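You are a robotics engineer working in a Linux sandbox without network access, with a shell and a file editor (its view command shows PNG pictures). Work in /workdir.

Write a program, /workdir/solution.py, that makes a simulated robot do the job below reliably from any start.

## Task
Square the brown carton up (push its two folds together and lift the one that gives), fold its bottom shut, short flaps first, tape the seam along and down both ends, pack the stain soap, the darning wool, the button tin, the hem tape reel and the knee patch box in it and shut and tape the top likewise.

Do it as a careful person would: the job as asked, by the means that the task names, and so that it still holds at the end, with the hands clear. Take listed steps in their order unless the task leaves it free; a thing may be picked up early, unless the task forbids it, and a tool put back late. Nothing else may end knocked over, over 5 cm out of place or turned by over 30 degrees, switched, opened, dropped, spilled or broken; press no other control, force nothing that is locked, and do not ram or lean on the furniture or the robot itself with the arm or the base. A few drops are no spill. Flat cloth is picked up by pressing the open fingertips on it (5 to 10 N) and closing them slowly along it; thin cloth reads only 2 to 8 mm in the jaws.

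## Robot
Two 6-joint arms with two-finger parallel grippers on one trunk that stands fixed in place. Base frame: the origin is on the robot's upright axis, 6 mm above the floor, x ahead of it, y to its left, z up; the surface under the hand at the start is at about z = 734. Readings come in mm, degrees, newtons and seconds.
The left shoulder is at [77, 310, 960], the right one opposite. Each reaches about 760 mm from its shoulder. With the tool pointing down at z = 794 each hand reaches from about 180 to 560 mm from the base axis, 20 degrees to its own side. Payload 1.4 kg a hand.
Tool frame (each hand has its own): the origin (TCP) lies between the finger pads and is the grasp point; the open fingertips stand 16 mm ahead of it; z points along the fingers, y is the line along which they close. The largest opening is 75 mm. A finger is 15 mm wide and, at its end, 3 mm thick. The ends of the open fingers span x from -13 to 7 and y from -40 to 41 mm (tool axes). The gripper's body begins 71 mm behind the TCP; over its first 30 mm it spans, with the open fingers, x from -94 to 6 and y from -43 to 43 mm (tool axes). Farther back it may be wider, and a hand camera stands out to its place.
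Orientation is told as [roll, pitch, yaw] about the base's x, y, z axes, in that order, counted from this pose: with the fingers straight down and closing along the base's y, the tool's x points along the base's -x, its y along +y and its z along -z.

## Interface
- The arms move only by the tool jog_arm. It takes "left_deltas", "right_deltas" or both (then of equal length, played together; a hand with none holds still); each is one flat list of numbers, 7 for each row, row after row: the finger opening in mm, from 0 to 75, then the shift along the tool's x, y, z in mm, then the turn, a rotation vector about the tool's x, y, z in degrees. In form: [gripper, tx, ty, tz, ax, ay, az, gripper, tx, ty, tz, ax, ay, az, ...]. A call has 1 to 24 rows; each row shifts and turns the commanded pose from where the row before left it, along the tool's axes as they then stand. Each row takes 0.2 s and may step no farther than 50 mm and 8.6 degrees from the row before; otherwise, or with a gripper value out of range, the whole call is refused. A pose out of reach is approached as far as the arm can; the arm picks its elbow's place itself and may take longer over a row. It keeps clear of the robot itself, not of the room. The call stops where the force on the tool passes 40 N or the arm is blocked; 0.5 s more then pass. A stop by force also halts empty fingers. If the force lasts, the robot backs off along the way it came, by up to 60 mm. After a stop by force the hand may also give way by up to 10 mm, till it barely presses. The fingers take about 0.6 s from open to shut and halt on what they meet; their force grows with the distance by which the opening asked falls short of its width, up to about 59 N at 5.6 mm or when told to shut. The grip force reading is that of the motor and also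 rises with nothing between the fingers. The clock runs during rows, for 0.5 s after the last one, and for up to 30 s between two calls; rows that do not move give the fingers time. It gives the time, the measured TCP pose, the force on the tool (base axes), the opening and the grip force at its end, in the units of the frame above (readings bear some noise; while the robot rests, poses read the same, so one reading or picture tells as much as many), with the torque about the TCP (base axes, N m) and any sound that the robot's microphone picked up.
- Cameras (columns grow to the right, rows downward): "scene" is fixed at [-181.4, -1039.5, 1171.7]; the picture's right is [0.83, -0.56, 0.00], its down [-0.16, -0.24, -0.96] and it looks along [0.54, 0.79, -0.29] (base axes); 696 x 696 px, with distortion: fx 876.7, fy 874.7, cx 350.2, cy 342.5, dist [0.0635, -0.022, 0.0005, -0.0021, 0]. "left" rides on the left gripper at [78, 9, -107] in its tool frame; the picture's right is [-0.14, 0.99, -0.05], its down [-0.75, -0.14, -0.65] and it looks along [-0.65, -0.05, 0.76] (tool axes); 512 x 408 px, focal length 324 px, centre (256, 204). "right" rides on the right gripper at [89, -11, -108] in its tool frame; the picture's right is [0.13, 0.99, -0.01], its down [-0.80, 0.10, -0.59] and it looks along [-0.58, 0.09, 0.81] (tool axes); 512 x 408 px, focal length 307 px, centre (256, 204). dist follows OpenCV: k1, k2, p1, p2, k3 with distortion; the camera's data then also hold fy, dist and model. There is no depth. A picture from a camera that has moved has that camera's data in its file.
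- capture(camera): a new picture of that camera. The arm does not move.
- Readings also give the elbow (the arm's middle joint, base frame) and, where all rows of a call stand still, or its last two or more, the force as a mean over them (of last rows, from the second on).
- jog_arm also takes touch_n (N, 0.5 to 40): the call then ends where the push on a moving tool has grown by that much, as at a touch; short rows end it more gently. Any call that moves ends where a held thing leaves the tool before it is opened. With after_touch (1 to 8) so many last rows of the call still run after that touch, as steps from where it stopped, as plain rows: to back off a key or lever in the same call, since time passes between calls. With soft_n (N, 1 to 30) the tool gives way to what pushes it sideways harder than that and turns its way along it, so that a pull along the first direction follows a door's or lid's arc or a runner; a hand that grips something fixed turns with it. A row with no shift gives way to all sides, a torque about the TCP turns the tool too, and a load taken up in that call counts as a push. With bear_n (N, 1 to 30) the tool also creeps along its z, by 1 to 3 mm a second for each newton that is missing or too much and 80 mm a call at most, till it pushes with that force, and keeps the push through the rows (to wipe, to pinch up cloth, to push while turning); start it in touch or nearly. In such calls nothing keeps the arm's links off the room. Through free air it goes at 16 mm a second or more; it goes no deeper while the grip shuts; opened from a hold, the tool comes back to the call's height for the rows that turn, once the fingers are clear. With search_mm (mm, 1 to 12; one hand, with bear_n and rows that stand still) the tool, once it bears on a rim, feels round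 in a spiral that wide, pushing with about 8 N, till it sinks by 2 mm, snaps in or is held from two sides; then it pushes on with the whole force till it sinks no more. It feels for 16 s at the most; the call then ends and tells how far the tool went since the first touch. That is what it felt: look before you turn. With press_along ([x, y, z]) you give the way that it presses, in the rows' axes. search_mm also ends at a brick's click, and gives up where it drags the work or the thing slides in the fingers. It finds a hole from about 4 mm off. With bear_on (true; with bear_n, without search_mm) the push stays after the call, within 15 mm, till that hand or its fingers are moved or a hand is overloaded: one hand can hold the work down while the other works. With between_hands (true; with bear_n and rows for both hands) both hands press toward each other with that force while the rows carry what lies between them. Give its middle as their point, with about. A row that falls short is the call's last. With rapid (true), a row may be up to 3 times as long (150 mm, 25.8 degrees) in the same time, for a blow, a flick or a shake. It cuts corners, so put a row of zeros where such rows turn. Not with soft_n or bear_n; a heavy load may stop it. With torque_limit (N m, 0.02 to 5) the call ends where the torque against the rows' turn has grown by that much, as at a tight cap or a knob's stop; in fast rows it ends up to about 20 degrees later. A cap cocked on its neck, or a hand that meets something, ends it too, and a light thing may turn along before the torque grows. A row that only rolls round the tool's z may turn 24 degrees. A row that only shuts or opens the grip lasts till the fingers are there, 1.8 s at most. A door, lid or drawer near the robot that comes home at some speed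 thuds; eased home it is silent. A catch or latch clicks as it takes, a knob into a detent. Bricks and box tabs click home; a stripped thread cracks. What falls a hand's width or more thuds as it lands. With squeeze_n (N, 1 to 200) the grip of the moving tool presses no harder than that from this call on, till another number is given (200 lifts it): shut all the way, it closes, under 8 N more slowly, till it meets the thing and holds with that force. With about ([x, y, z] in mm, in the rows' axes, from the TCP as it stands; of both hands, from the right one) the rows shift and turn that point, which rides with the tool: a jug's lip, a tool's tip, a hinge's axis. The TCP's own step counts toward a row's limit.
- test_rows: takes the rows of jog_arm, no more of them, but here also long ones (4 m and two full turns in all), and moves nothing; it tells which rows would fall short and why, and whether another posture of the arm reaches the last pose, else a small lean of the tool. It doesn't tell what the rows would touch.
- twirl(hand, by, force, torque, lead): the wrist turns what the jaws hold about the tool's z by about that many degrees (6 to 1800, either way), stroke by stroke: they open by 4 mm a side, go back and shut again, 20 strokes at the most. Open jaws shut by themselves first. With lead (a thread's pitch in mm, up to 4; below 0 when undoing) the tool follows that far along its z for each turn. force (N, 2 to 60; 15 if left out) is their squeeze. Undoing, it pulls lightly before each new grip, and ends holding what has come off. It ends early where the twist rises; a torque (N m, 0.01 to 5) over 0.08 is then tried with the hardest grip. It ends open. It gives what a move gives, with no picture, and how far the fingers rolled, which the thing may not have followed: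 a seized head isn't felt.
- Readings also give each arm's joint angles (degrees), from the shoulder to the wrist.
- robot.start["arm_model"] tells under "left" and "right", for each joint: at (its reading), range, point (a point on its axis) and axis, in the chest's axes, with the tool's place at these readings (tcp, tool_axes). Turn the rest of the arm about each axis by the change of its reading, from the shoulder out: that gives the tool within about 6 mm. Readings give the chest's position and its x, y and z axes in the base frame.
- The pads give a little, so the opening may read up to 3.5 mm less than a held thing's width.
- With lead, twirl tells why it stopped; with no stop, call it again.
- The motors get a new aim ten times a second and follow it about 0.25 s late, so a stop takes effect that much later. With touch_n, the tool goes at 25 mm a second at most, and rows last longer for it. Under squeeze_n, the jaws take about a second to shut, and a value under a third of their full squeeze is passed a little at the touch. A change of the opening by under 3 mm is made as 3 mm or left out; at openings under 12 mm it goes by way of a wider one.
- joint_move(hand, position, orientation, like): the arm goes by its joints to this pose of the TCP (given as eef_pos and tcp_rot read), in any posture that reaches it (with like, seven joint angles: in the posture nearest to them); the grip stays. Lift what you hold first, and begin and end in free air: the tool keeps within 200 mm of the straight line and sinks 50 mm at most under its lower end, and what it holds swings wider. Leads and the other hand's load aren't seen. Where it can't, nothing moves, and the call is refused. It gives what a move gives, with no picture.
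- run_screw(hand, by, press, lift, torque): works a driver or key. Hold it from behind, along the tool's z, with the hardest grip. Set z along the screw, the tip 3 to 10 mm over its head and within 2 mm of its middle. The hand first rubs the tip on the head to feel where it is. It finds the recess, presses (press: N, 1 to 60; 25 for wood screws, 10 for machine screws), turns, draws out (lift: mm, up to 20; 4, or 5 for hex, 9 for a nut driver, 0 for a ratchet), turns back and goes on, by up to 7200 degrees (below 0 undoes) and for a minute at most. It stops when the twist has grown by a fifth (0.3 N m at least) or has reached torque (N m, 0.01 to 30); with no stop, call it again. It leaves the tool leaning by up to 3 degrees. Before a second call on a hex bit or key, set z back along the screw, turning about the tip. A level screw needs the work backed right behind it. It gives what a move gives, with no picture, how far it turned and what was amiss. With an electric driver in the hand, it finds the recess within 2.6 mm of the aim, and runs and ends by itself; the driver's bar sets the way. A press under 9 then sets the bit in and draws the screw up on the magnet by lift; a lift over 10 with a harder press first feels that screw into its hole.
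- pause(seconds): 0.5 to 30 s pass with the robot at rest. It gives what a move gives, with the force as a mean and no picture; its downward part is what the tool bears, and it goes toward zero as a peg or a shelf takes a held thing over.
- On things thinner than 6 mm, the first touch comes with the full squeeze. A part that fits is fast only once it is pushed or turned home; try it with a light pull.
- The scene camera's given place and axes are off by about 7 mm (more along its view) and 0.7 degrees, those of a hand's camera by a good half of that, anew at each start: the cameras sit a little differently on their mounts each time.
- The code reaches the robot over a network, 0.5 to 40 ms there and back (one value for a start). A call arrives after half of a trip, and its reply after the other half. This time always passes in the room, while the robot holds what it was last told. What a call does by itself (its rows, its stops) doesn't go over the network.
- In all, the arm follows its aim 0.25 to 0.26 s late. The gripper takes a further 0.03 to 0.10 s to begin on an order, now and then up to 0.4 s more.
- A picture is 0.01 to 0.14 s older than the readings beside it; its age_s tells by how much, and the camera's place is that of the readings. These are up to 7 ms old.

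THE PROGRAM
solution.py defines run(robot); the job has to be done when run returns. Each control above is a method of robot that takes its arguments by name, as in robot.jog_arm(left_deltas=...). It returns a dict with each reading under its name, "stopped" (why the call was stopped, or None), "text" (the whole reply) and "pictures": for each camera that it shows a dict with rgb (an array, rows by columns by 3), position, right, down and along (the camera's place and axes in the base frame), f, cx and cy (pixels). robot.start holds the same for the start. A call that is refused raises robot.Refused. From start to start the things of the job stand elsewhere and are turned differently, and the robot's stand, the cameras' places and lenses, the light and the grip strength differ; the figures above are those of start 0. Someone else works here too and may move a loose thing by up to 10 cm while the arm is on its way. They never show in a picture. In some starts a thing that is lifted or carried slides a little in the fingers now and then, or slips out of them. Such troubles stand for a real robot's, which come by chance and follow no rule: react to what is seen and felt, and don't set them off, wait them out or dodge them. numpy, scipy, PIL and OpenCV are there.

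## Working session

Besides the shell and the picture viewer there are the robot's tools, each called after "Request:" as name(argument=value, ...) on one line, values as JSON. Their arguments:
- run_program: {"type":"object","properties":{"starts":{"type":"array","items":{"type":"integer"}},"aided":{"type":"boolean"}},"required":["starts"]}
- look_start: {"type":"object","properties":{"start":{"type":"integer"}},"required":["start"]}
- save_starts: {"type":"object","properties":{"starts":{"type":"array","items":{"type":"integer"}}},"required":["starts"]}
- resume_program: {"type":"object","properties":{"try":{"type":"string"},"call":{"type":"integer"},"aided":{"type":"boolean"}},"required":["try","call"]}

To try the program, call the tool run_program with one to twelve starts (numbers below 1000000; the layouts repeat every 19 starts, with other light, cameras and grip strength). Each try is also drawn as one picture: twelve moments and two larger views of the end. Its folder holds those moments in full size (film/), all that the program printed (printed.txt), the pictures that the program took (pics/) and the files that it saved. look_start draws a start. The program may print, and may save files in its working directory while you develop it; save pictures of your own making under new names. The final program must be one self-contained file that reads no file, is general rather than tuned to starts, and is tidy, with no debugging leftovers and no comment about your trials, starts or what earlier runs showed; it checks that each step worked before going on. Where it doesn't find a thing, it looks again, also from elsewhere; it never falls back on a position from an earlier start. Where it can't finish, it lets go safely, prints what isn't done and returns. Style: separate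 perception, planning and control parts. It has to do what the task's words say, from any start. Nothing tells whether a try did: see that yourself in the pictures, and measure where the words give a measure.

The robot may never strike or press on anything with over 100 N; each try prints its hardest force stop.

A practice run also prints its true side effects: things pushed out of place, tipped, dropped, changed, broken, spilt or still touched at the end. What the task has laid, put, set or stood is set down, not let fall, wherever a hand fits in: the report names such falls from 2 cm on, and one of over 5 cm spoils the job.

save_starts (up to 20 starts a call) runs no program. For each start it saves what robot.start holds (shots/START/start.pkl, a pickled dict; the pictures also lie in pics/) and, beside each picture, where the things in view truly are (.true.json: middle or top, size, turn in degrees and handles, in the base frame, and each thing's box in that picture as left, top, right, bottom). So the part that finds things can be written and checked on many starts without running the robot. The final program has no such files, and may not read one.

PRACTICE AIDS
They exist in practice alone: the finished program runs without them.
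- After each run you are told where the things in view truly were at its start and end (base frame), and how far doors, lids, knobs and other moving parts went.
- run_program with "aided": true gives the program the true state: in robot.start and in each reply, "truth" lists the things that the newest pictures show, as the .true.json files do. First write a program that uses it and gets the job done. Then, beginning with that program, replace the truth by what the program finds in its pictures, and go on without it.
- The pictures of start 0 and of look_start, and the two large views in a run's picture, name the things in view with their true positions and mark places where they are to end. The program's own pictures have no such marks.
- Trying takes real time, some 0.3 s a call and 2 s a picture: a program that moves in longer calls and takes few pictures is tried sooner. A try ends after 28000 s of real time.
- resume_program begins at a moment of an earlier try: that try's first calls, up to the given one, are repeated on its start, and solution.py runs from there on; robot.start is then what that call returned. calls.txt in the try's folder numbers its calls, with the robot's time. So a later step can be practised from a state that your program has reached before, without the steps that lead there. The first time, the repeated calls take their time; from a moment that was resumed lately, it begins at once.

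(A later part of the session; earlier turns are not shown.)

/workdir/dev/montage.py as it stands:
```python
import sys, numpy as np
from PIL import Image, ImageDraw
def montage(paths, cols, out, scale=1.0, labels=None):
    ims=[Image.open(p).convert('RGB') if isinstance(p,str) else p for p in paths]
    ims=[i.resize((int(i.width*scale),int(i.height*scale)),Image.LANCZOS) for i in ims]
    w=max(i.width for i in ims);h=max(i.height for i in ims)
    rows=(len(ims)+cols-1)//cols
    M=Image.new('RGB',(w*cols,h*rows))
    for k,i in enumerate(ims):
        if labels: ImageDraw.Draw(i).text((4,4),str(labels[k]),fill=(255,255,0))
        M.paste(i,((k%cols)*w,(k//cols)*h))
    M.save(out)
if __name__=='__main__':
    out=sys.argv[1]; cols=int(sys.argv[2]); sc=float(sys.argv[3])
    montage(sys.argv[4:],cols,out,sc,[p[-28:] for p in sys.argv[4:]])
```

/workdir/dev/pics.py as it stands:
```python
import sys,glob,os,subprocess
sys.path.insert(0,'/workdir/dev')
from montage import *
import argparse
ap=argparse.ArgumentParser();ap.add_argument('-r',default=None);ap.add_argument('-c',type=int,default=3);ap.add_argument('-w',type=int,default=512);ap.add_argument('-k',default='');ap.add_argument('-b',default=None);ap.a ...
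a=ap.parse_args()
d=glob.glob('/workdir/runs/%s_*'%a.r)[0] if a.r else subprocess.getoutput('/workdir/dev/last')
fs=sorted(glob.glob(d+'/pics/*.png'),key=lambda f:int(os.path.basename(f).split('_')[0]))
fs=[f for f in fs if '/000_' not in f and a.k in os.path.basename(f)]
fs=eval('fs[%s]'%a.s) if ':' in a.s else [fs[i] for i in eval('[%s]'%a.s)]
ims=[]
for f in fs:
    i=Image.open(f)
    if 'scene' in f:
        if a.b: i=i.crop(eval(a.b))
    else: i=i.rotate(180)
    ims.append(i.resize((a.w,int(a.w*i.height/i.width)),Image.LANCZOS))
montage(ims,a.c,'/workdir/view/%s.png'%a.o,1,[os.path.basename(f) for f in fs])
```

```bash
cd /workdir && cat $(dev/last)/log.txt && python3 dev/pics.py -b 80,120,500,500 -c 4 -w 350
```

```text
resumed 89.0 89.0 [ 0.1  0.  -0.3]
left [18.9 13.7 44.1  6.5  3.5 -1. ] 8.150553474675306
right [-13.2 -61.6  50.5  -0.7  -3.9  28.3] 13.69978230280061
53 at L tip [408 -65 974] dp [-3  2 -1] dr [0 1 0] F [-5  6 -3] op 0.0 R tip [ 456 -308  970] dp [-1  0 -5] dr [0 1 0] F [ 6 -4  1] op 0.0
56  t107 W 80 80 | botLRFB 0 -0 1 1 | top 1 0 ? ? | [358.0, -177.0, 874.0] -88.0 90
57 10 t108 W 79 79 | botLRFB 4 5 1 1 | top 1 0 ? ? | [385.0, -193.0, 874.0] -73.0 90
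    ff 1.8 [ 0.3 -2.3 -1.5] [ 0.1  2.5 -2. ] dp [-1.3  1.5  0.5] [ 0.8 -1.2 -5.1]
58 20 t109 W 57 57 | botLRFB 5 1 -0 1 | top 1 0 ? ? | [406.0, -187.0, 874.0] -60.0 90
    ff 2.9 [ 0.2 -2.4 -1.4] [-0.3  2.5 -1.5] dp [-3.3 -0.4  0.3] [ 3.3  1.  -3.6]
59 35 t111 W 42 42 | botLRFB 3 1 -1 1 | top 1 0 ? ? | [398.0, -179.0, 874.0] -55.0 90
    ff 2.7 [-0.  -2.8 -2.8] [ 0.2  3.5 -5.1] dp [-3.   4.4 -3.4] [ 4.3 -1.8 -0.6]
61 50 t112 W 33 33 | botLRFB 2 1 -0 1 | top 1 ? 0 ? | [381.0, -174.0, 874.0] -47.0 90
    ff 3.0 [-0.  -2.3 -2.1] [-0.2  2.4 -4. ] dp [-3.3  4.9 -7.4] [ 1.5 -0.4 -2.4]
62 65 t114 W 29 29 | botLRFB 2 1 0 1 | top 1 ? -0 ? | [374.0, -171.0, 874.0] -42.0 90
    ff 2.6 [ 0.1 -2.  -2.1] [ 0.2  2.1 -3.9] dp [-2.7  8.2 -9.2] [-1.1 -2.8 -3.1]
63 80 t115 W 48 48 | botLRFB 1 1 1 1 | top 1 ? -0 ? | [409.0, -226.0, 883.0] -20.0 94
    ff 1.9 [ 0.2 -1.  -0.7] [ 0.4  1.2 -2.8] dp [-3.7  8.2 -8.9] [-3.4 -3.2 -4.8]
64 95 t116 W 46 46 | botLRFB 1 1 2 1 | top 1 ? -0 ? | [419.0, -222.0, 878.0] -15.0 92
    ff 0.7 [-0.2 -0.4 -0.3] [ 0.5  1.2 -3.2] dp [-1.1  6.   0.1] [-1.3 -2.9 -0.7]
65 110 t118 W 44 44 | botLRFB -0 1 3 1 | top 1 ? 0 ? | [421.0, -221.0, 874.0] -12.0 90
    ff 0.6 [ 0.4 -1.  -3. ] [ 1.   1.5 -5.4] dp [-0.2  1.1 11.6] [ 3.  -3.2  6.2]
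66 125 t119 W 44 44 | botLRFB -2 1 6 1 | top 1 ? 2 ? | [421.0, -222.0, 874.0] -12.0 90
    ff 2.1 [ 0.8 -0.6 -7.5] [ 1.   1.2 -8.5] dp [ 0.8 -3.5 23.3] [ 6.  -5.3  9.3]
67 135 t120 W 43 43 | botLRFB -2 1 6 1 | top 1 ? -0 ? | [421.0, -218.0, 874.0] -12.0 90
    ff 4.8 [ 0.7  1.  -9. ] [  0.9   0.1 -10.7] dp [ 0.9  0.  23.4] [  6.2 -10.6   6.4]
70  t127 W 59 59 | botLRFB -0 1 2 1 | top 1 ? -0 ? | [455.0, -246.0, 874.0] -10.0 90
74  t137 W 59 59 | botLRFB -0 1 2 1 | top 1 ? -0 2 | [455.0, -246.0, 874.0] -10.0 90
MARK short 023_start7 75
```

View /workdir/view/a.png

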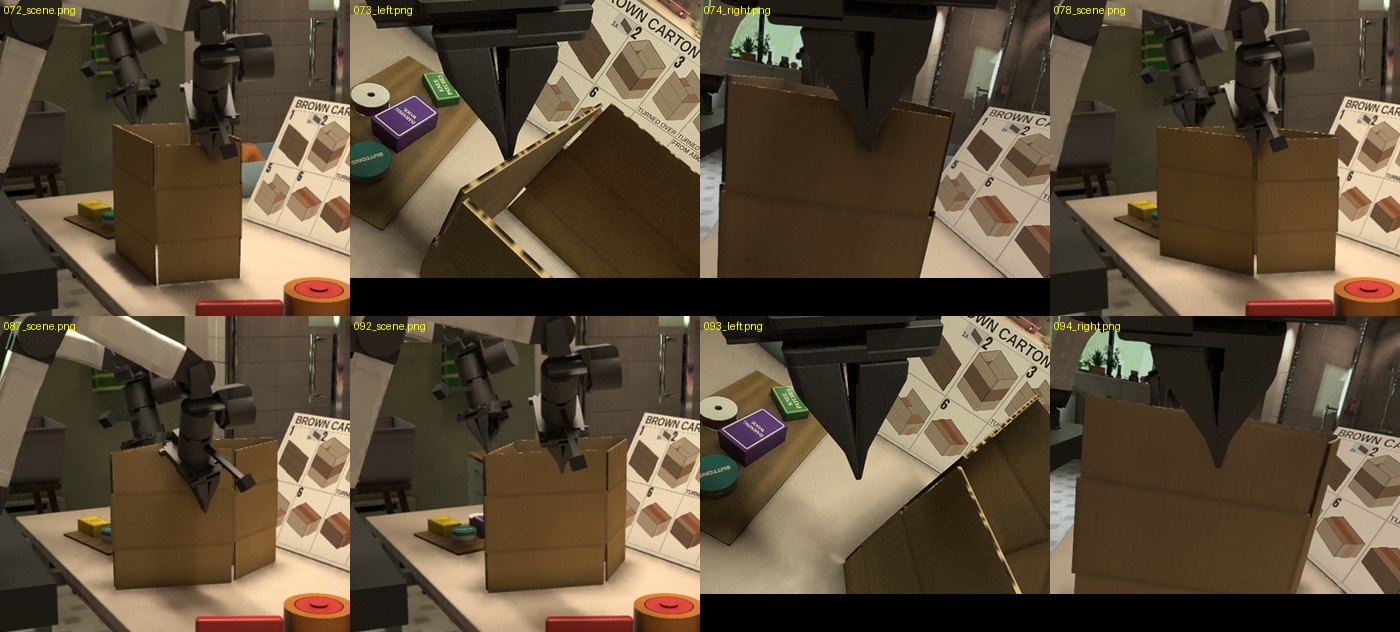

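```bash
cd /workdir; ls; ls dev; cat dev/bot.py
```

```text
dev
pics
runs
shots
solution.py
start0
view
__pycache__
bot.py
cam.py
e1.py
e10.py
e11.py
e2.py
e3.py
e4.py
e5.py
e6.py
e7.py
e8.py
e9.py
kin.py
last
lay.py
montage.py
pics.py
plan.py
s1.py
s2.py
s3.py
states
use
import numpy as np, pickle, time, json, os, sys
from kin import *
np.set_printoptions(precision=1,suppress=True,linewidth=200)
HANDS=('left','right')
Z=V(0,0,1)
KP=V(80,80,80,10,10,10)
FR=V(.25,1.15,1.0,1.15,.7,.8)
def tip(p,R,g=None,off=(0,0,16)): return (np.asarray(p,float)-R@V(*off),R,g)
def lean(h,p,z,x,g=None,m=8,off=(0,0,16)):
    R0_=tool(z,x);rad=unit((np.asarray(p,float)-BASE[h])*V(1,1,0));ax=unit(np.cross(R0_[:,2],rad))
    for a in range(0,90):
        t=tip(p,rv2m(ax*a)@R0_,g,off)
        if margin(h,*t[:2])>=m: return t
    raise ValueError(('unreachable',h,p,ik(h,*tip(p,R0_,g,off)[:2])))
class Bot:
    def __init__(s,robot,name=None):
        s.robot=robot; s.r=dict(robot.start); s.log=[]; s.n=0; s.dry=type(robot).__name__=='Dry'
        s.f=sys.stdout if s.dry else open('log.txt','w')
        s.vars={'f':{h:np.zeros(6) for h in HANDS}}
        key='/workdir/dev/states/%s.pkl'%name
        if s.r['time']>0 and os.path.exists(key):
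            s.cmd,s.aim,s.ff,s.g,s.n,s.vars,_=pickle.load(open(key,'rb'))
            if not s.dry: s.P('resumed',s.r['time'],_['time'],V(*s.r['right_eef_pos'])-_['right_eef_pos'])
        else:
            s.cmd={h:s.pose(h) for h in HANDS}; s.aim=dict(s.cmd); s.ff={h:np.zeros(6) for h in HANDS}
            s.g={h:75. for h in HANDS}
    def key(s): return '%.1f_%s_%s'%(s.r['time'],s.r['left_eef_pos'][0],s.r['right_eef_pos'][1])
    def mark(s,name):
        s.call('pause',seconds=0.5)
        if s.dry: return
        os.makedirs('/workdir/dev/states',exist_ok=True)
        st=(s.cmd,s.aim,s.ff,s.g,s.n,s.vars,{k:v for k,v in s.r.items() if k!='pictures'})
        for k in(name,): pickle.dump(st,open('/workdir/dev/states/%s.pkl'%k,'wb'))
        s.P('MARK',name,os.path.basename(os.getcwd()),s.n)
    def P(s,*a): print(*a,file=s.f,flush=True)
    def pose(s,h): return V(*s.r[h+'_eef_pos']),RR(s.r[h+'_tcp_rot'])
    def tip(s,h): p,R=s.pose(h); return p+16*R[:,2]
    def q(s,h): return canon(h,s.r[h+'_joint angles'])
    def F(s,h): return V(*s.r[h+'_wrist_force'])
    def call(s,name,**k):
        r=getattr(s.robot,name)(**k); s.n+=1
        s.r.update(r)
        e={a:b for a,b in r.items() if a!='pictures'}
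        e['pictures']={c:{a:b for a,b in p.items() if a!='rgb'} for c,p in r['pictures'].items()}
        s.log.append((name,k,e))
        known=('time','left_','right_','chest','left joints allow','right joints allow','taken')
        ex=[l for l in r['text'].split('\n') if l and not l.startswith(known)]
        if ex: s.P('  #',s.n,ex)
        return r
    def save(s):
        if not s.dry: pickle.dump(dict(log=s.log),open('log.pkl','wb'))
    def cap(s,*cs):
        for c in cs: p=s.call('capture',camera=c)['pictures'].get(c)
        return p
    def T(s): return {t['name'].replace('brown carton ',''):t for t in s.r.get('truth',[])}
    def resync(s,h):
        q=s.q(h);J=jac(h,q);J[:3]/=1000
        tau=J.T@np.r_[s.F(h),s.r[h+'_moment']]
        s.cmd[h]=fk(h,q-np.degrees(tau/KP)); s.aim[h]=s.cmd[h]; s.ff[h]=np.zeros(6)
    def play(s,paths,**kw):
        """paths: hand -> list of (p,R,g)"""
        n=max(len(v) for v in paths.values())
        for i in range(0,n,24):
            a={}
            for h,v in paths.items():
                p,R=s.cmd[h];rows=[];q0=ik(h,*s.aim[h])[0]
                for k in range(i,min(n,i+24)):
                    p1,R1,g,*f=v[min(k,len(v)-1)]
                    if f: s.vars['f'][h]=np.r_[f[0],np.zeros(6-len(f[0]))]
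                    s.aim[h]=(p1,R1);q1,m=ik(h,p1,R1)
                    if margin(h,p1,R1)<2: raise ValueError(('margin',h,k,n,p1,q1,m))
                    s.ff[h]=np.clip(s.ff[h]+(q1-q0)*3,-FR,FR);q0=q1
                    J=jac(h,q1,p1+R1@s.vars.get('pt'+h,V(0,0,16)));J[:3]/=1000;qc=q1+s.ff[h]+np.degrees(J.T@s.vars['f'][h]/KP)
                    if 'load'+h in s.vars:
                        c,w=s.vars['load'+h];w0=s.vars.get('w'+h,0);s.vars['w'+h]=w=w0+np.clip(w-w0,-1,1)
                        qc+=np.degrees(jac(h,q1,p1+R1@c)[2]/1000*w/KP)
                    p1,R1=fk(h,qc)
                    if min((qc-LO).min(),(HI-qc).min(),qc[2]+68)<0: raise ValueError(('cmd margin',h,k,qc))
                    if g is not None: s.g[h]=g
                    rows+=[s.g[h],*(R.T@(p1-p)),*m2rv(R.T@R1)];p,R=p1,R1
                s.cmd[h]=(p,R);a[h+'_deltas']=[float(x) for x in rows]
            if s.dry: s.robot.aim=s.aim
            r=s.call('jog_arm',**a,**kw)
            s.log[-1][2]['cmd']=dict(s.cmd);s.log[-1][2]['aim']=dict(s.aim)
            if r['stopped'] or 'out of reach' in r['text']:
                for h in paths: s.resync(h)
                break
        return r
    def go(s,step=30,rot=4.5,n=1,kw={},hold=0,joint=False,fl=None,fr=None,**tg):
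        T={}
        for h,t in tg.items():
            t=list(t)+[None]*(3-len(t))
            p0,Ra=s.aim[h];p=p0 if t[0] is None else np.asarray(t[0],float);R=Ra if t[1] is None else t[1]
            rv=m2rv(Ra.T@R);T[h]=(p0,Ra,p,rv,t[2])
            n=int(max(n,np.ceil(np.linalg.norm(p-p0)/step),np.ceil(np.linalg.norm(rv)/rot)))
        paths={h:[(p0+(p-p0)*min(k,n)/n,Ra@rv2m(rv*min(k,n)/n),g) for k in range(1,n+1+hold)] for h,(p0,Ra,p,rv,g) in T.items()}
        if joint:
            for h,(p0,Ra,p,rv,g) in T.items():
                qa=ik(h,p0,Ra)[0];qb=ik(h,*paths[h][-1][:2])[0]
                paths[h]=[(*fk(h,qa+(qb-qa)*min(k,n)/n),g) for k in range(1,n+1+hold)]
        for h,f in(('left',fl),('right',fr)):
            if f is not None:
                f=np.r_[f,np.zeros(6-len(f))];f0=s.vars['f'][h]
                paths[h]=[(*e,f0+(f-f0)*min(k+1,n)/n) for k,e in enumerate(paths[h])]
        return s.play(paths,**kw)
    def show(s,tag,*hs):
        o=[]
        for h in hs or HANDS:
            p,R=s.pose(h);pc,Rc=s.aim[h]
            I=lambda v:np.round(v).astype(int)
            o+=[h[0].upper(),'tip',I(s.tip(h))]+(['q',I(s.q(h))] if s.dry else ['dp',I(p-pc),'dr',I(m2rv(R@Rc.T)),'F',I(s.F(h)),'op',s.r[h+'_opening']])
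        s.P(s.n,tag,*o)
    def ang(s,tag=''):
        if s.dry: return
        T=s.T()
        g=lambda n: '%.0f'%T[n]['now'] if n in T else '?'
        s.P(s.n,tag,'t%.0f'%s.r['time'],'W',*[g(n+' wall') for n in('right','left')],'| botLRFB',*[g(n+' bottom flap') for n in('left','right','front','back')],'| top',*[g(n+' top flap') for n in('left','right','front','back')],'|',*[(v) for k,v in T.get('brown carton',T.get('inside',{})).items() if k in('centre','top','yaw','tilt')])
class Dry:
    dry=True
    def __init__(s,what):
        if str(what).isdigit():
            s.start=pickle.load(open(f'/workdir/shots/{what}/start.pkl','rb'));T={}
            for c in ['scene','left','right']:
                for t in json.load(open(f'/workdir/shots/{what}/pics/000_{c}.true.json'))['things']: T.setdefault(t['name'],t)
            s.start['truth']=list(T.values())
        else: s.start=pickle.load(open(f'/workdir/dev/states/{what}.pkl','rb'))[-1]
        s.aim={}
    def reply(s,**k):
        r=dict(text='',stopped=None,pictures={})
        for h,(p,R) in s.aim.items():
            a=ik(h,p,R)[0];g=1 if h=='right' else -1
            r[h+'_eef_pos']=list(p);r[h+'_tcp_rot']=list(rpy_of(R));r[h+'_joint angles']=[g*a[0],a[1],0,a[2]+90,a[3],90-g*a[4],g*a[5]]
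            d=np.reshape(k.get(h+'_deltas',np.zeros(7)),(-1,7))
            assert np.linalg.norm(d[:,1:4],axis=1).max()<50 and np.linalg.norm(d[:,4:],axis=1).max()<8.6,d
        return r
    jog_arm=pause=capture=reply
if __name__=='__main__':
    import importlib; getattr(importlib.import_module(sys.argv[1]),(sys.argv[3:] or ['run'])[0])(Dry(sys.argv[2]))
```

```bash
cd /workdir; cat dev/kin.py dev/plan.py dev/e8.py; cat dev/use dev/last; cat solution.py
```

```text
import numpy as np
from scipy.spatial.transform import Rotation as Rot
R0=np.diag([-1.,1,-1])
def RR(rpy): return Rot.from_euler('xyz',rpy,degrees=True).as_matrix()@R0
def rpy_of(R): return Rot.from_matrix(R@R0).as_euler('xyz',degrees=True)
def rx(a):
    c,s=np.cos(np.radians(a)),np.sin(np.radians(a)); return np.array([[1,0,0],[0,c,-s],[0,s,c]])
def ry(a):
    c,s=np.cos(np.radians(a)),np.sin(np.radians(a)); return np.array([[c,0,s],[0,1,0],[-s,0,c]])
def rz(a):
    c,s=np.cos(np.radians(a)),np.sin(np.radians(a)); return np.array([[c,-s,0],[s,c,0],[0,0,1]])
def rv2m(v): return Rot.from_rotvec(v,degrees=True).as_matrix()
def m2rv(R): return Rot.from_matrix(R).as_rotvec(degrees=True)
def unit(v): v=np.asarray(v,float); return v/np.linalg.norm(v)
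def V(*a): return np.array(a,float)
TZ=np.array([[0,0,1.],[0,1,0],[-1,0,0]])
BASE={'left':V(60,300,960),'right':V(60,-300,960)}
def canon(h,q):
    s=1 if h=='right' else -1
    return V(s*q[0],q[1],q[3]-90,q[4],-s*(q[5]-90),s*q[6])
LO=V(-140,-88,-88,-88,-88,-118);HI=V(140,118,85,88,88,118)
def fk(h,a,full=False):
    p=BASE[h].copy();R=rz(a[0]);P=[p];A=[R[:,2]]
    p=p+R@V(20,0,0);P.append(p);A.append(R[:,1]);R=R@ry(a[1])
    p=p+R@V(0,0,264);P.append(p);A.append(R[:,1]);R=R@ry(a[2])
    p=p+R@V(245,0,60);P.append(p);A.append(R[:,1]);R=R@ry(a[3])
    p=p+R@V(74,0,0);P.append(p);A.append(R[:,2]);R=R@rz(a[4])
    P.append(p);A.append(R[:,0]);R=R@rx(a[5])
    p=p+R@V(166.3,0,-44)
    if full: return p,R@TZ,np.array(P),np.array(A)
    return p,R@TZ
def jac(h,a,pt=None):
    p,R,P,A=fk(h,a,True)
    if pt is not None: p=pt
    return np.r_[np.cross(A,p-P).T,A.T]
L2=264.;L3=np.hypot(245,60);B3=np.degrees(np.arctan2(60,245))
def ik(h,p,R):
    """returns joint angles and the reach margin (mm)"""
    W=p-R@V(44,0,166.3)-BASE[h]
    a1=np.degrees(np.arctan2(W[1],W[0]))
    M=rz(-a1)@R@TZ.T
    z=M[:,0]
    a5=np.degrees(np.arcsin(np.clip(z[1],-1,1)))
    pit=np.degrees(np.arctan2(-z[2],z[0]))
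    N=rz(-a5)@ry(-pit)@M
    a6=np.degrees(np.arctan2(N[2,1],N[1,1]))
    r=np.hypot(W[0],W[1])-20-74*np.cos(np.radians(pit));zz=W[2]+74*np.sin(np.radians(pit))
    d=np.hypot(r,zz);m=L2+L3-d;d=min(d,L2+L3-1e-6)
    al=np.degrees(np.arccos(np.clip((L2*L2+d*d-L3*L3)/(2*L2*d),-1,1)))
    ga=np.degrees(np.arccos(np.clip((L2*L2+L3*L3-d*d)/(2*L2*L3),-1,1)))
    a2=90-np.degrees(np.arctan2(zz,r))-al
    a3=90+B3-ga
    return V(a1,a2,a3,pit-a2-a3,a5,a6),m
def margin(h,p,R):
    a,m=ik(h,p,R)
    return min(m/2,(a-LO).min(),(HI-a).min())
def tool(z,x):
    """tool axes with z along z and x as near x as can be"""
    z=unit(z);x=unit(np.asarray(x,float)-z*np.dot(x,z));return np.c_[x,np.cross(z,x),z]
from bot import *
X=V(1,0,0);Y=V(0,1,0)
cs=lambda a:(np.cos(np.radians(a)),np.sin(np.radians(a)))
up=lambda t,z:(t[0]+z*Z,*t[1:])
def balls(h,p,R,g=0,tips=False):
    w=(g or 0)/2;s=1 if h=='left' else -1
    B=[(x,k*(w+y),z,r) for k in(1,-1) for x,y,z,r in[(-3,2,9,5)]*tips+[(-7,3,-15,8),(-14,5,-38,13),(-10,5,-60,14),(-42,5,-58,14)]]
    B+=[(x,k*33,-80,12) for x in(-84,-44,-4) for k in(1,-1)]+[(-44,0,-120,32),(-44,0,-166,38),(85,10*s,-107,18),(50,0,-118,8),(15,0,-128,8)]
    B=np.array(B,float);P=p+B[:,:3]@R.T
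    J,A=fk(h,ik(h,p,R)[0],True)[2:]
    return np.r_[P,[J[4]+60*A[4],J[3],.75*J[3]+.25*J[2],(J[2]+J[3])/2]],np.r_[B[:,3],36,40,38,38]
def boxdist(P,boxes):
    c,C,half=[np.array(a) for a in zip(*boxes)]
    d=np.abs(np.einsum('pbi,bij->pbj',P[:,None]-c,C))-half
    return (np.linalg.norm(np.maximum(d,0),axis=2)+np.minimum(d.max(2),0)).min(1)
STAND=(V(-28,0,660),np.eye(3),V(200,447,200))
def clear(h,p,R,g,table,boxes):
    P,r=balls(h,p,R,g)
    return (np.minimum(P[:,2]-table,boxdist(P,[*boxes,STAND]))-r).min()
def apart(a,b):
    (P,r),(Q,s)=balls('left',*a),balls('right',*b)
    return (np.linalg.norm(P[:,None]-Q,axis=2)-r[:,None]-s).min()
def search(score,spread,n=600):
    rng=np.random.default_rng(0);spread=np.array(spread,float);bx=spread*0;bs=score(bx)
    for k in range(n):
        x=bx+rng.normal(size=len(bx))*spread*(1-k/n)**2;s=score(x)
        if s>bs: bs,bx=s,x
    return bx,bs
class Box:
    """standing carton: c = middle of the rim (long hinge height), yaw of the long axis. flaps: 0:+a 1:+b 2:-a 3:-b"""
    def __init__(s,c,yaw): s.c=np.array(c,float);s.C=rz(yaw);s.a,s.b=s.C.T[:2]
    def out(s,k): return s.C@rz(90*k)@X
    def flap(s,k,ang):
        o=s.out(k);H=s.c+o*(75 if k%2 else 110)-Z*(0 if k%2 else 4)
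        e=Z*cs(ang)[0]-o*cs(ang)[1];n=o*cs(ang)[0]+Z*cs(ang)[1]
        return H,e,n,np.cross(Z,o)
    def on(s,k,ang,r,side=0,off=6):
        H,e,n,t=s.flap(k,ang);return H+r*e+off*n+side*t
    def boxes(s,angs):
        B=[(s.c-88*Z+s.out(k)*(76 if k%2 else 111),s.C@rz(90*k),V(2,110 if k%2 else 75,88)) for k in range(4)]
        for k,a in enumerate(angs):
            if a is not None:
                H,e,n,t=s.flap(k,a);B.append((H+37.5*e+1.5*n,np.c_[e,n,t],V(37.5,2,110 if k%2 else 72)))
        return B
GUN=(V(508,-522,777),rz(-21),V(154,63,29));TRAY=(V(474,135,771),rz(-74),V(95,145,23))
class Carton:
    """c: middle of the front wall (hinge plane); a: long axis; e: toward the bottom flaps; walls F,R,B,L"""
    def __init__(s,c,a,e,th=90):
        s.c,s.a,s.e,s.th=np.array(c,float),a,e,th;s.b=np.cross(e,a);w=150*(a*cs(th)[0]+s.b*cs(th)[1])
        s.P=[s.c-110*a,s.c+110*a,s.c+110*a+w,s.c-110*a+w];s.mid=s.c+w/2
    def wall(s,k):
        k='FRBL'.index(k);p,q=s.P[k],s.P[(k+1)%4];t=unit(q-p);return (p+q)/2,t,np.cross(t,s.e),np.linalg.norm(q-p)/2
    def flap(s,k,ang,end=1):
        m,t,o,l=s.wall(k);e=s.e*end
        return m+e*(50.7 if k in'FB' else 46.7),e*cs(ang)[0]-o*cs(ang)[1],o*cs(ang)[0]+e*cs(ang)[1],t
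    def on(s,k,ang,r,side=0,off=5,end=1):
        H,e,n,t=s.flap(k,ang,end);return H+r*e+off*n+side*t
    def boxes(s,skip='',**angs):
        B=[]
        for k in'FRBL':
            if k in skip: continue
            m,t,o,l=s.wall(k);B.append((m-37.5*s.e+1.5*o,np.c_[t,o,s.e],V(l,2,88)))
            if angs.get(k,0) is not None:
                H,e,n,t=s.flap(k,angs.get(k,0));B.append((H+37.5*e+1.5*n,np.c_[e,n,t],V(37.5,2,l)))
        return B
def force(b,h,pt=V(0,0,16)):
    q=b.q(h);qc=ik(h,*b.cmd[h])[0];p,R=b.pose(h);J=jac(h,q,p+R@pt)[:3]/1000
    w=1/(np.radians(FR)*KP);return np.linalg.lstsq(J.T*w[:,None],np.radians(qc-q-b.ff[h])*KP*w,rcond=None)[0]
from plan import *
def run(robot):
    b=Bot(robot,'open');tz=748;h='right'
    def pose(a,out=0,g=0):
        P=V(np.interp(a,[0,60],[586,365]),-203,tz+np.interp(a,[0,10,55,63],[0,14,14,-2]))
        pit=np.interp(a,[0,60,90],[28,72,80]);R=ry(pit)@rx(-90)@TZ
        H=P+ry(a)@V(-176,0,153)
        return H-ry(pit if g==0 or a else 0)@X*55-out*X,R,g
    b.go(right=(pose(0,45)[0],ry(33)@rx(-90)@TZ,60),left=lean('left',V(330,80,930),V(1,-1,-1.5),-Z,75),joint=True)
    b.go(right=pose(0,0,60),step=10,hold=1);b.show('at');b.cap('scene');b.ang()
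    b.go(right=pose(0),n=3,hold=2);b.show('shut');b.ang()
    for a0,a1 in((0,54),(54,66),(66,90)):
        b.play({h:[pose(a) for a in range(a0+2,a1+1,2)]});b.show(a1,h);b.cap('scene');b.ang()
    b.mark('stoodheld')
    b.go(right=pose(90,0,40),hold=2);b.ang()
    b.go(right=(pose(90)[0]+50*Z,ry(68)@rx(-90)@TZ),step=8);b.cap('scene','left');b.ang()
    b.mark('stood')
    b.save()
#!/bin/bash
printf "import sys; sys.path.insert(0,'/workdir/dev')\nfrom $1 import ${2:-run} as run\n" > /workdir/solution.py
#!/bin/bash
ls -d /workdir/runs/* | sort -V | tail -${1:-1} | head -1
import sys; sys.path.insert(0,'/workdir/dev')
from e9 import run as run
```

View /workdir/start0/pics/000_scene.png

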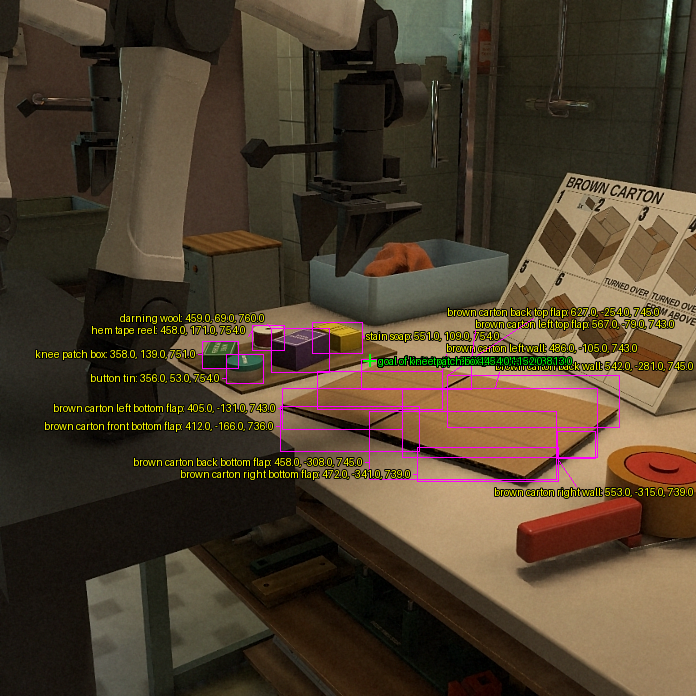

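```bash
cd /workdir; ls runs; ls runs/018_start7 runs/018_start7/pics; cat runs/018_start7/log.txt; cat dev/pics.py; cat dev/e9.py; ls view
```

```text
002_start0
003_start0
004_start7
005_start7
006_start7
007_start7
008_start7
009_start7
010_start7
011_start7
012_start7
013_start7
014_start7
015_start7
016_start7
017_start7
018_start7
019_start7
020_start7
021_start7
022_start7
023_start7
runs/018_start7:
calls.txt
film
film.png
log.pkl
log.txt
pics
printed.txt
solution.py

runs/018_start7/pics:
048_scene.json
048_scene.png
053_scene.json
053_scene.png
055_scene.json
055_scene.png
057_scene.json
057_scene.png
061_scene.json
061_scene.png
062_left.json
062_left.png
resumed 64.0 64.0 [-0.1 -0.1  0. ]
35 at L tip [330  82 929] dp [ 0  2 -1] dr [0 0 0] F [ 2 -2  0] op 74.9 R tip [ 367 -206  890] dp [-2 -3 -4] dr [-1  1  0] F [-2  1  4] op 59.8
36  t71 W 83 83 | botLRFB 0 -0 1 0 | top 1 0 ? 0 | [460.0, -185.0, 749.0] -90.0 0
37 shut L tip [330  82 929] dp [ 0  2 -1] dr [0 0 0] F [4 0 1] op 74.9 R tip [ 379 -203  931] dp [ 4  0 11] dr [ 2 -3  0] F [ 0  0 -4] op 2.6
37  t73 W 78 78 | botLRFB 0 -0 1 -16 | top 1 0 ? 0 | [450.0, -169.0, 761.0] -90.0 7
39 54 R tip [ 392 -204 1025] dp [-1 -1 -5] dr [-1  0  0] F [-5 -1 -5] op 2.6
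40  t79 W 78 78 | botLRFB 0 -0 1 -8 | top 1 0 ? 0 | [305.0, -175.0, 862.0] -88.0 59
41 66 R tip [ 423 -203 1009] dp [1 0 3] dr [ 0 -1 -1] F [-4 -1 -1] op 2.6
42  t81 W 80 80 | botLRFB 0 -0 1 -3 | top 1 0 ? 0 | [313.0, -176.0, 866.0] -89.0 69
43 90 R tip [ 507 -202  968] dp [-4  1  8] dr [0 0 0] F [-9 -4 -2] op 2.6
44  t84 W 80 80 | botLRFB 0 -0 1 10 | top 1 0 ? 2 | [364.0, -177.0, 874.0] -88.0 90
MARK stoodheld 018_start7 45
46  t86 W 80 80 | botLRFB 0 -0 1 1 | top 1 0 ? 1 | [358.0, -177.0, 874.0] -88.0 90
49  t88 W 80 80 | botLRFB 0 -0 1 1 | top 1 ? ? 1 | [358.0, -177.0, 874.0] -88.0 90
MARK stood 018_start7 50
import sys,glob,os,subprocess
sys.path.insert(0,'/workdir/dev')
from montage import *
import argparse
ap=argparse.ArgumentParser();ap.add_argument('-r',default=None);ap.add_argument('-c',type=int,default=3);ap.add_argument('-w',type=int,default=512);ap.add_argument('-k',default='');ap.add_argument('-b',default=None);ap.add_argument('-s',default=':');ap.add_argument('-o',default='a')
a=ap.parse_args()
d=glob.glob('/workdir/runs/%s_*'%a.r)[0] if a.r else subprocess.getoutput('/workdir/dev/last')
fs=sorted(glob.glob(d+'/pics/*.png'),key=lambda f:int(os.path.basename(f).split('_')[0]))
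fs=[f for f in fs if '/000_' not in f and a.k in os.path.basename(f)]
fs=eval('fs[%s]'%a.s) if ':' in a.s else [fs[i] for i in eval('[%s]'%a.s)]
ims=[]
for f in fs:
    i=Image.open(f)
    if 'scene' in f:
        if a.b: i=i.crop(eval(a.b))
    else: i=i.rotate(180)
    ims.append(i.resize((a.w,int(a.w*i.height/i.width)),Image.LANCZOS))
montage(ims,a.c,'/workdir/view/%s.png'%a.o,1,[os.path.basename(f) for f in fs])
from plan import *
tz=748
def run(robot):
    b=Bot(robot,'stood');u=rz(-88)@X;C=Carton((359.5,-177,874),u,Z,80);K={'right':'R','left':'L'};xs={}
    C9=Carton((359,-187,874),rz(-90)@X,Z,90)
    def pt(h,a,off=5):
        w=np.clip(a/30,0,1);return (1-w)*C.on(K[h],a,54,20,off)+w*C9.on(K[h],a,54,20,off)
    def pose(h,x,a,off=5):
        return tip(pt(h,a,off),rv2m(x[:3]+x[3:6]*a/130)@tool(-C9.wall(K[h])[2]-Z,-X),0)
    for h in HANDS:
        def sc(x):
            return min(min(15,margin(h,*pose(h,x,a)[:2]),clear(h,*pose(h,x,a),tz,C9.boxes(L=None,R=None)),clear(h,*pose(h,x,a),tz,C9.boxes(L=a,R=a))*1.5,(C9.wall(K[h])[2]@(balls(h,*pose(h,x,a))[0]-C9.mid).T).min()-25) for a in(0,45,90,130))-.01*np.linalg.norm(x[3:])
        xs[h],m=search(sc,[25]*6,400);b.P(h,xs[h],m)
    b.go(right=(V(440,-330,1050),ry(62)@TZ),joint=True)
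    b.go(**{h:up(pose(h,xs[h],0,45),10) for h in HANDS},joint=True)
    b.go(**{h:pose(h,xs[h],0,8) for h in HANDS},step=10);b.show('at');b.cap('scene','left','right');b.ang()
    F=0;a0=0
    for a in[10,20,35,50,65,80,95,110,125,135]:
        lag=np.mean([(b.tip(h)-pt(h,a0))@C9.flap(K[h],a0)[2] for h in HANDS]);F1=np.clip(F+.2*lag+(1 if a<30 else 0),0,8)
        b.play({h:[(*pose(h,xs[h],a0+(a-a0)*s),-C9.flap(K[h],a0+(a-a0)*s)[2]*(F+(F1-F)*s)) for s in(.25,.5,.75,1)] for h in HANDS})
        F=F1;a0=a;b.ang(a);b.P('    ff %.1f'%F,*[force(b,h) for h in HANDS],'dp',*[b.pose(h)[0]-b.aim[h][0] for h in HANDS])
        if a in(35,135): b.cap('scene')
    b.go(left=(None,),right=(None,),fl=0*Z,fr=0*Z,n=3)
    b.play({h:[pose(h,xs[h],a) for a in range(130,-5,-6)] for h in HANDS});b.ang()
    b.call('pause',seconds=10);b.cap('scene','left','right');b.ang()
    b.mark('short')
    b.save()
a.png
m1.png
m2.png
```

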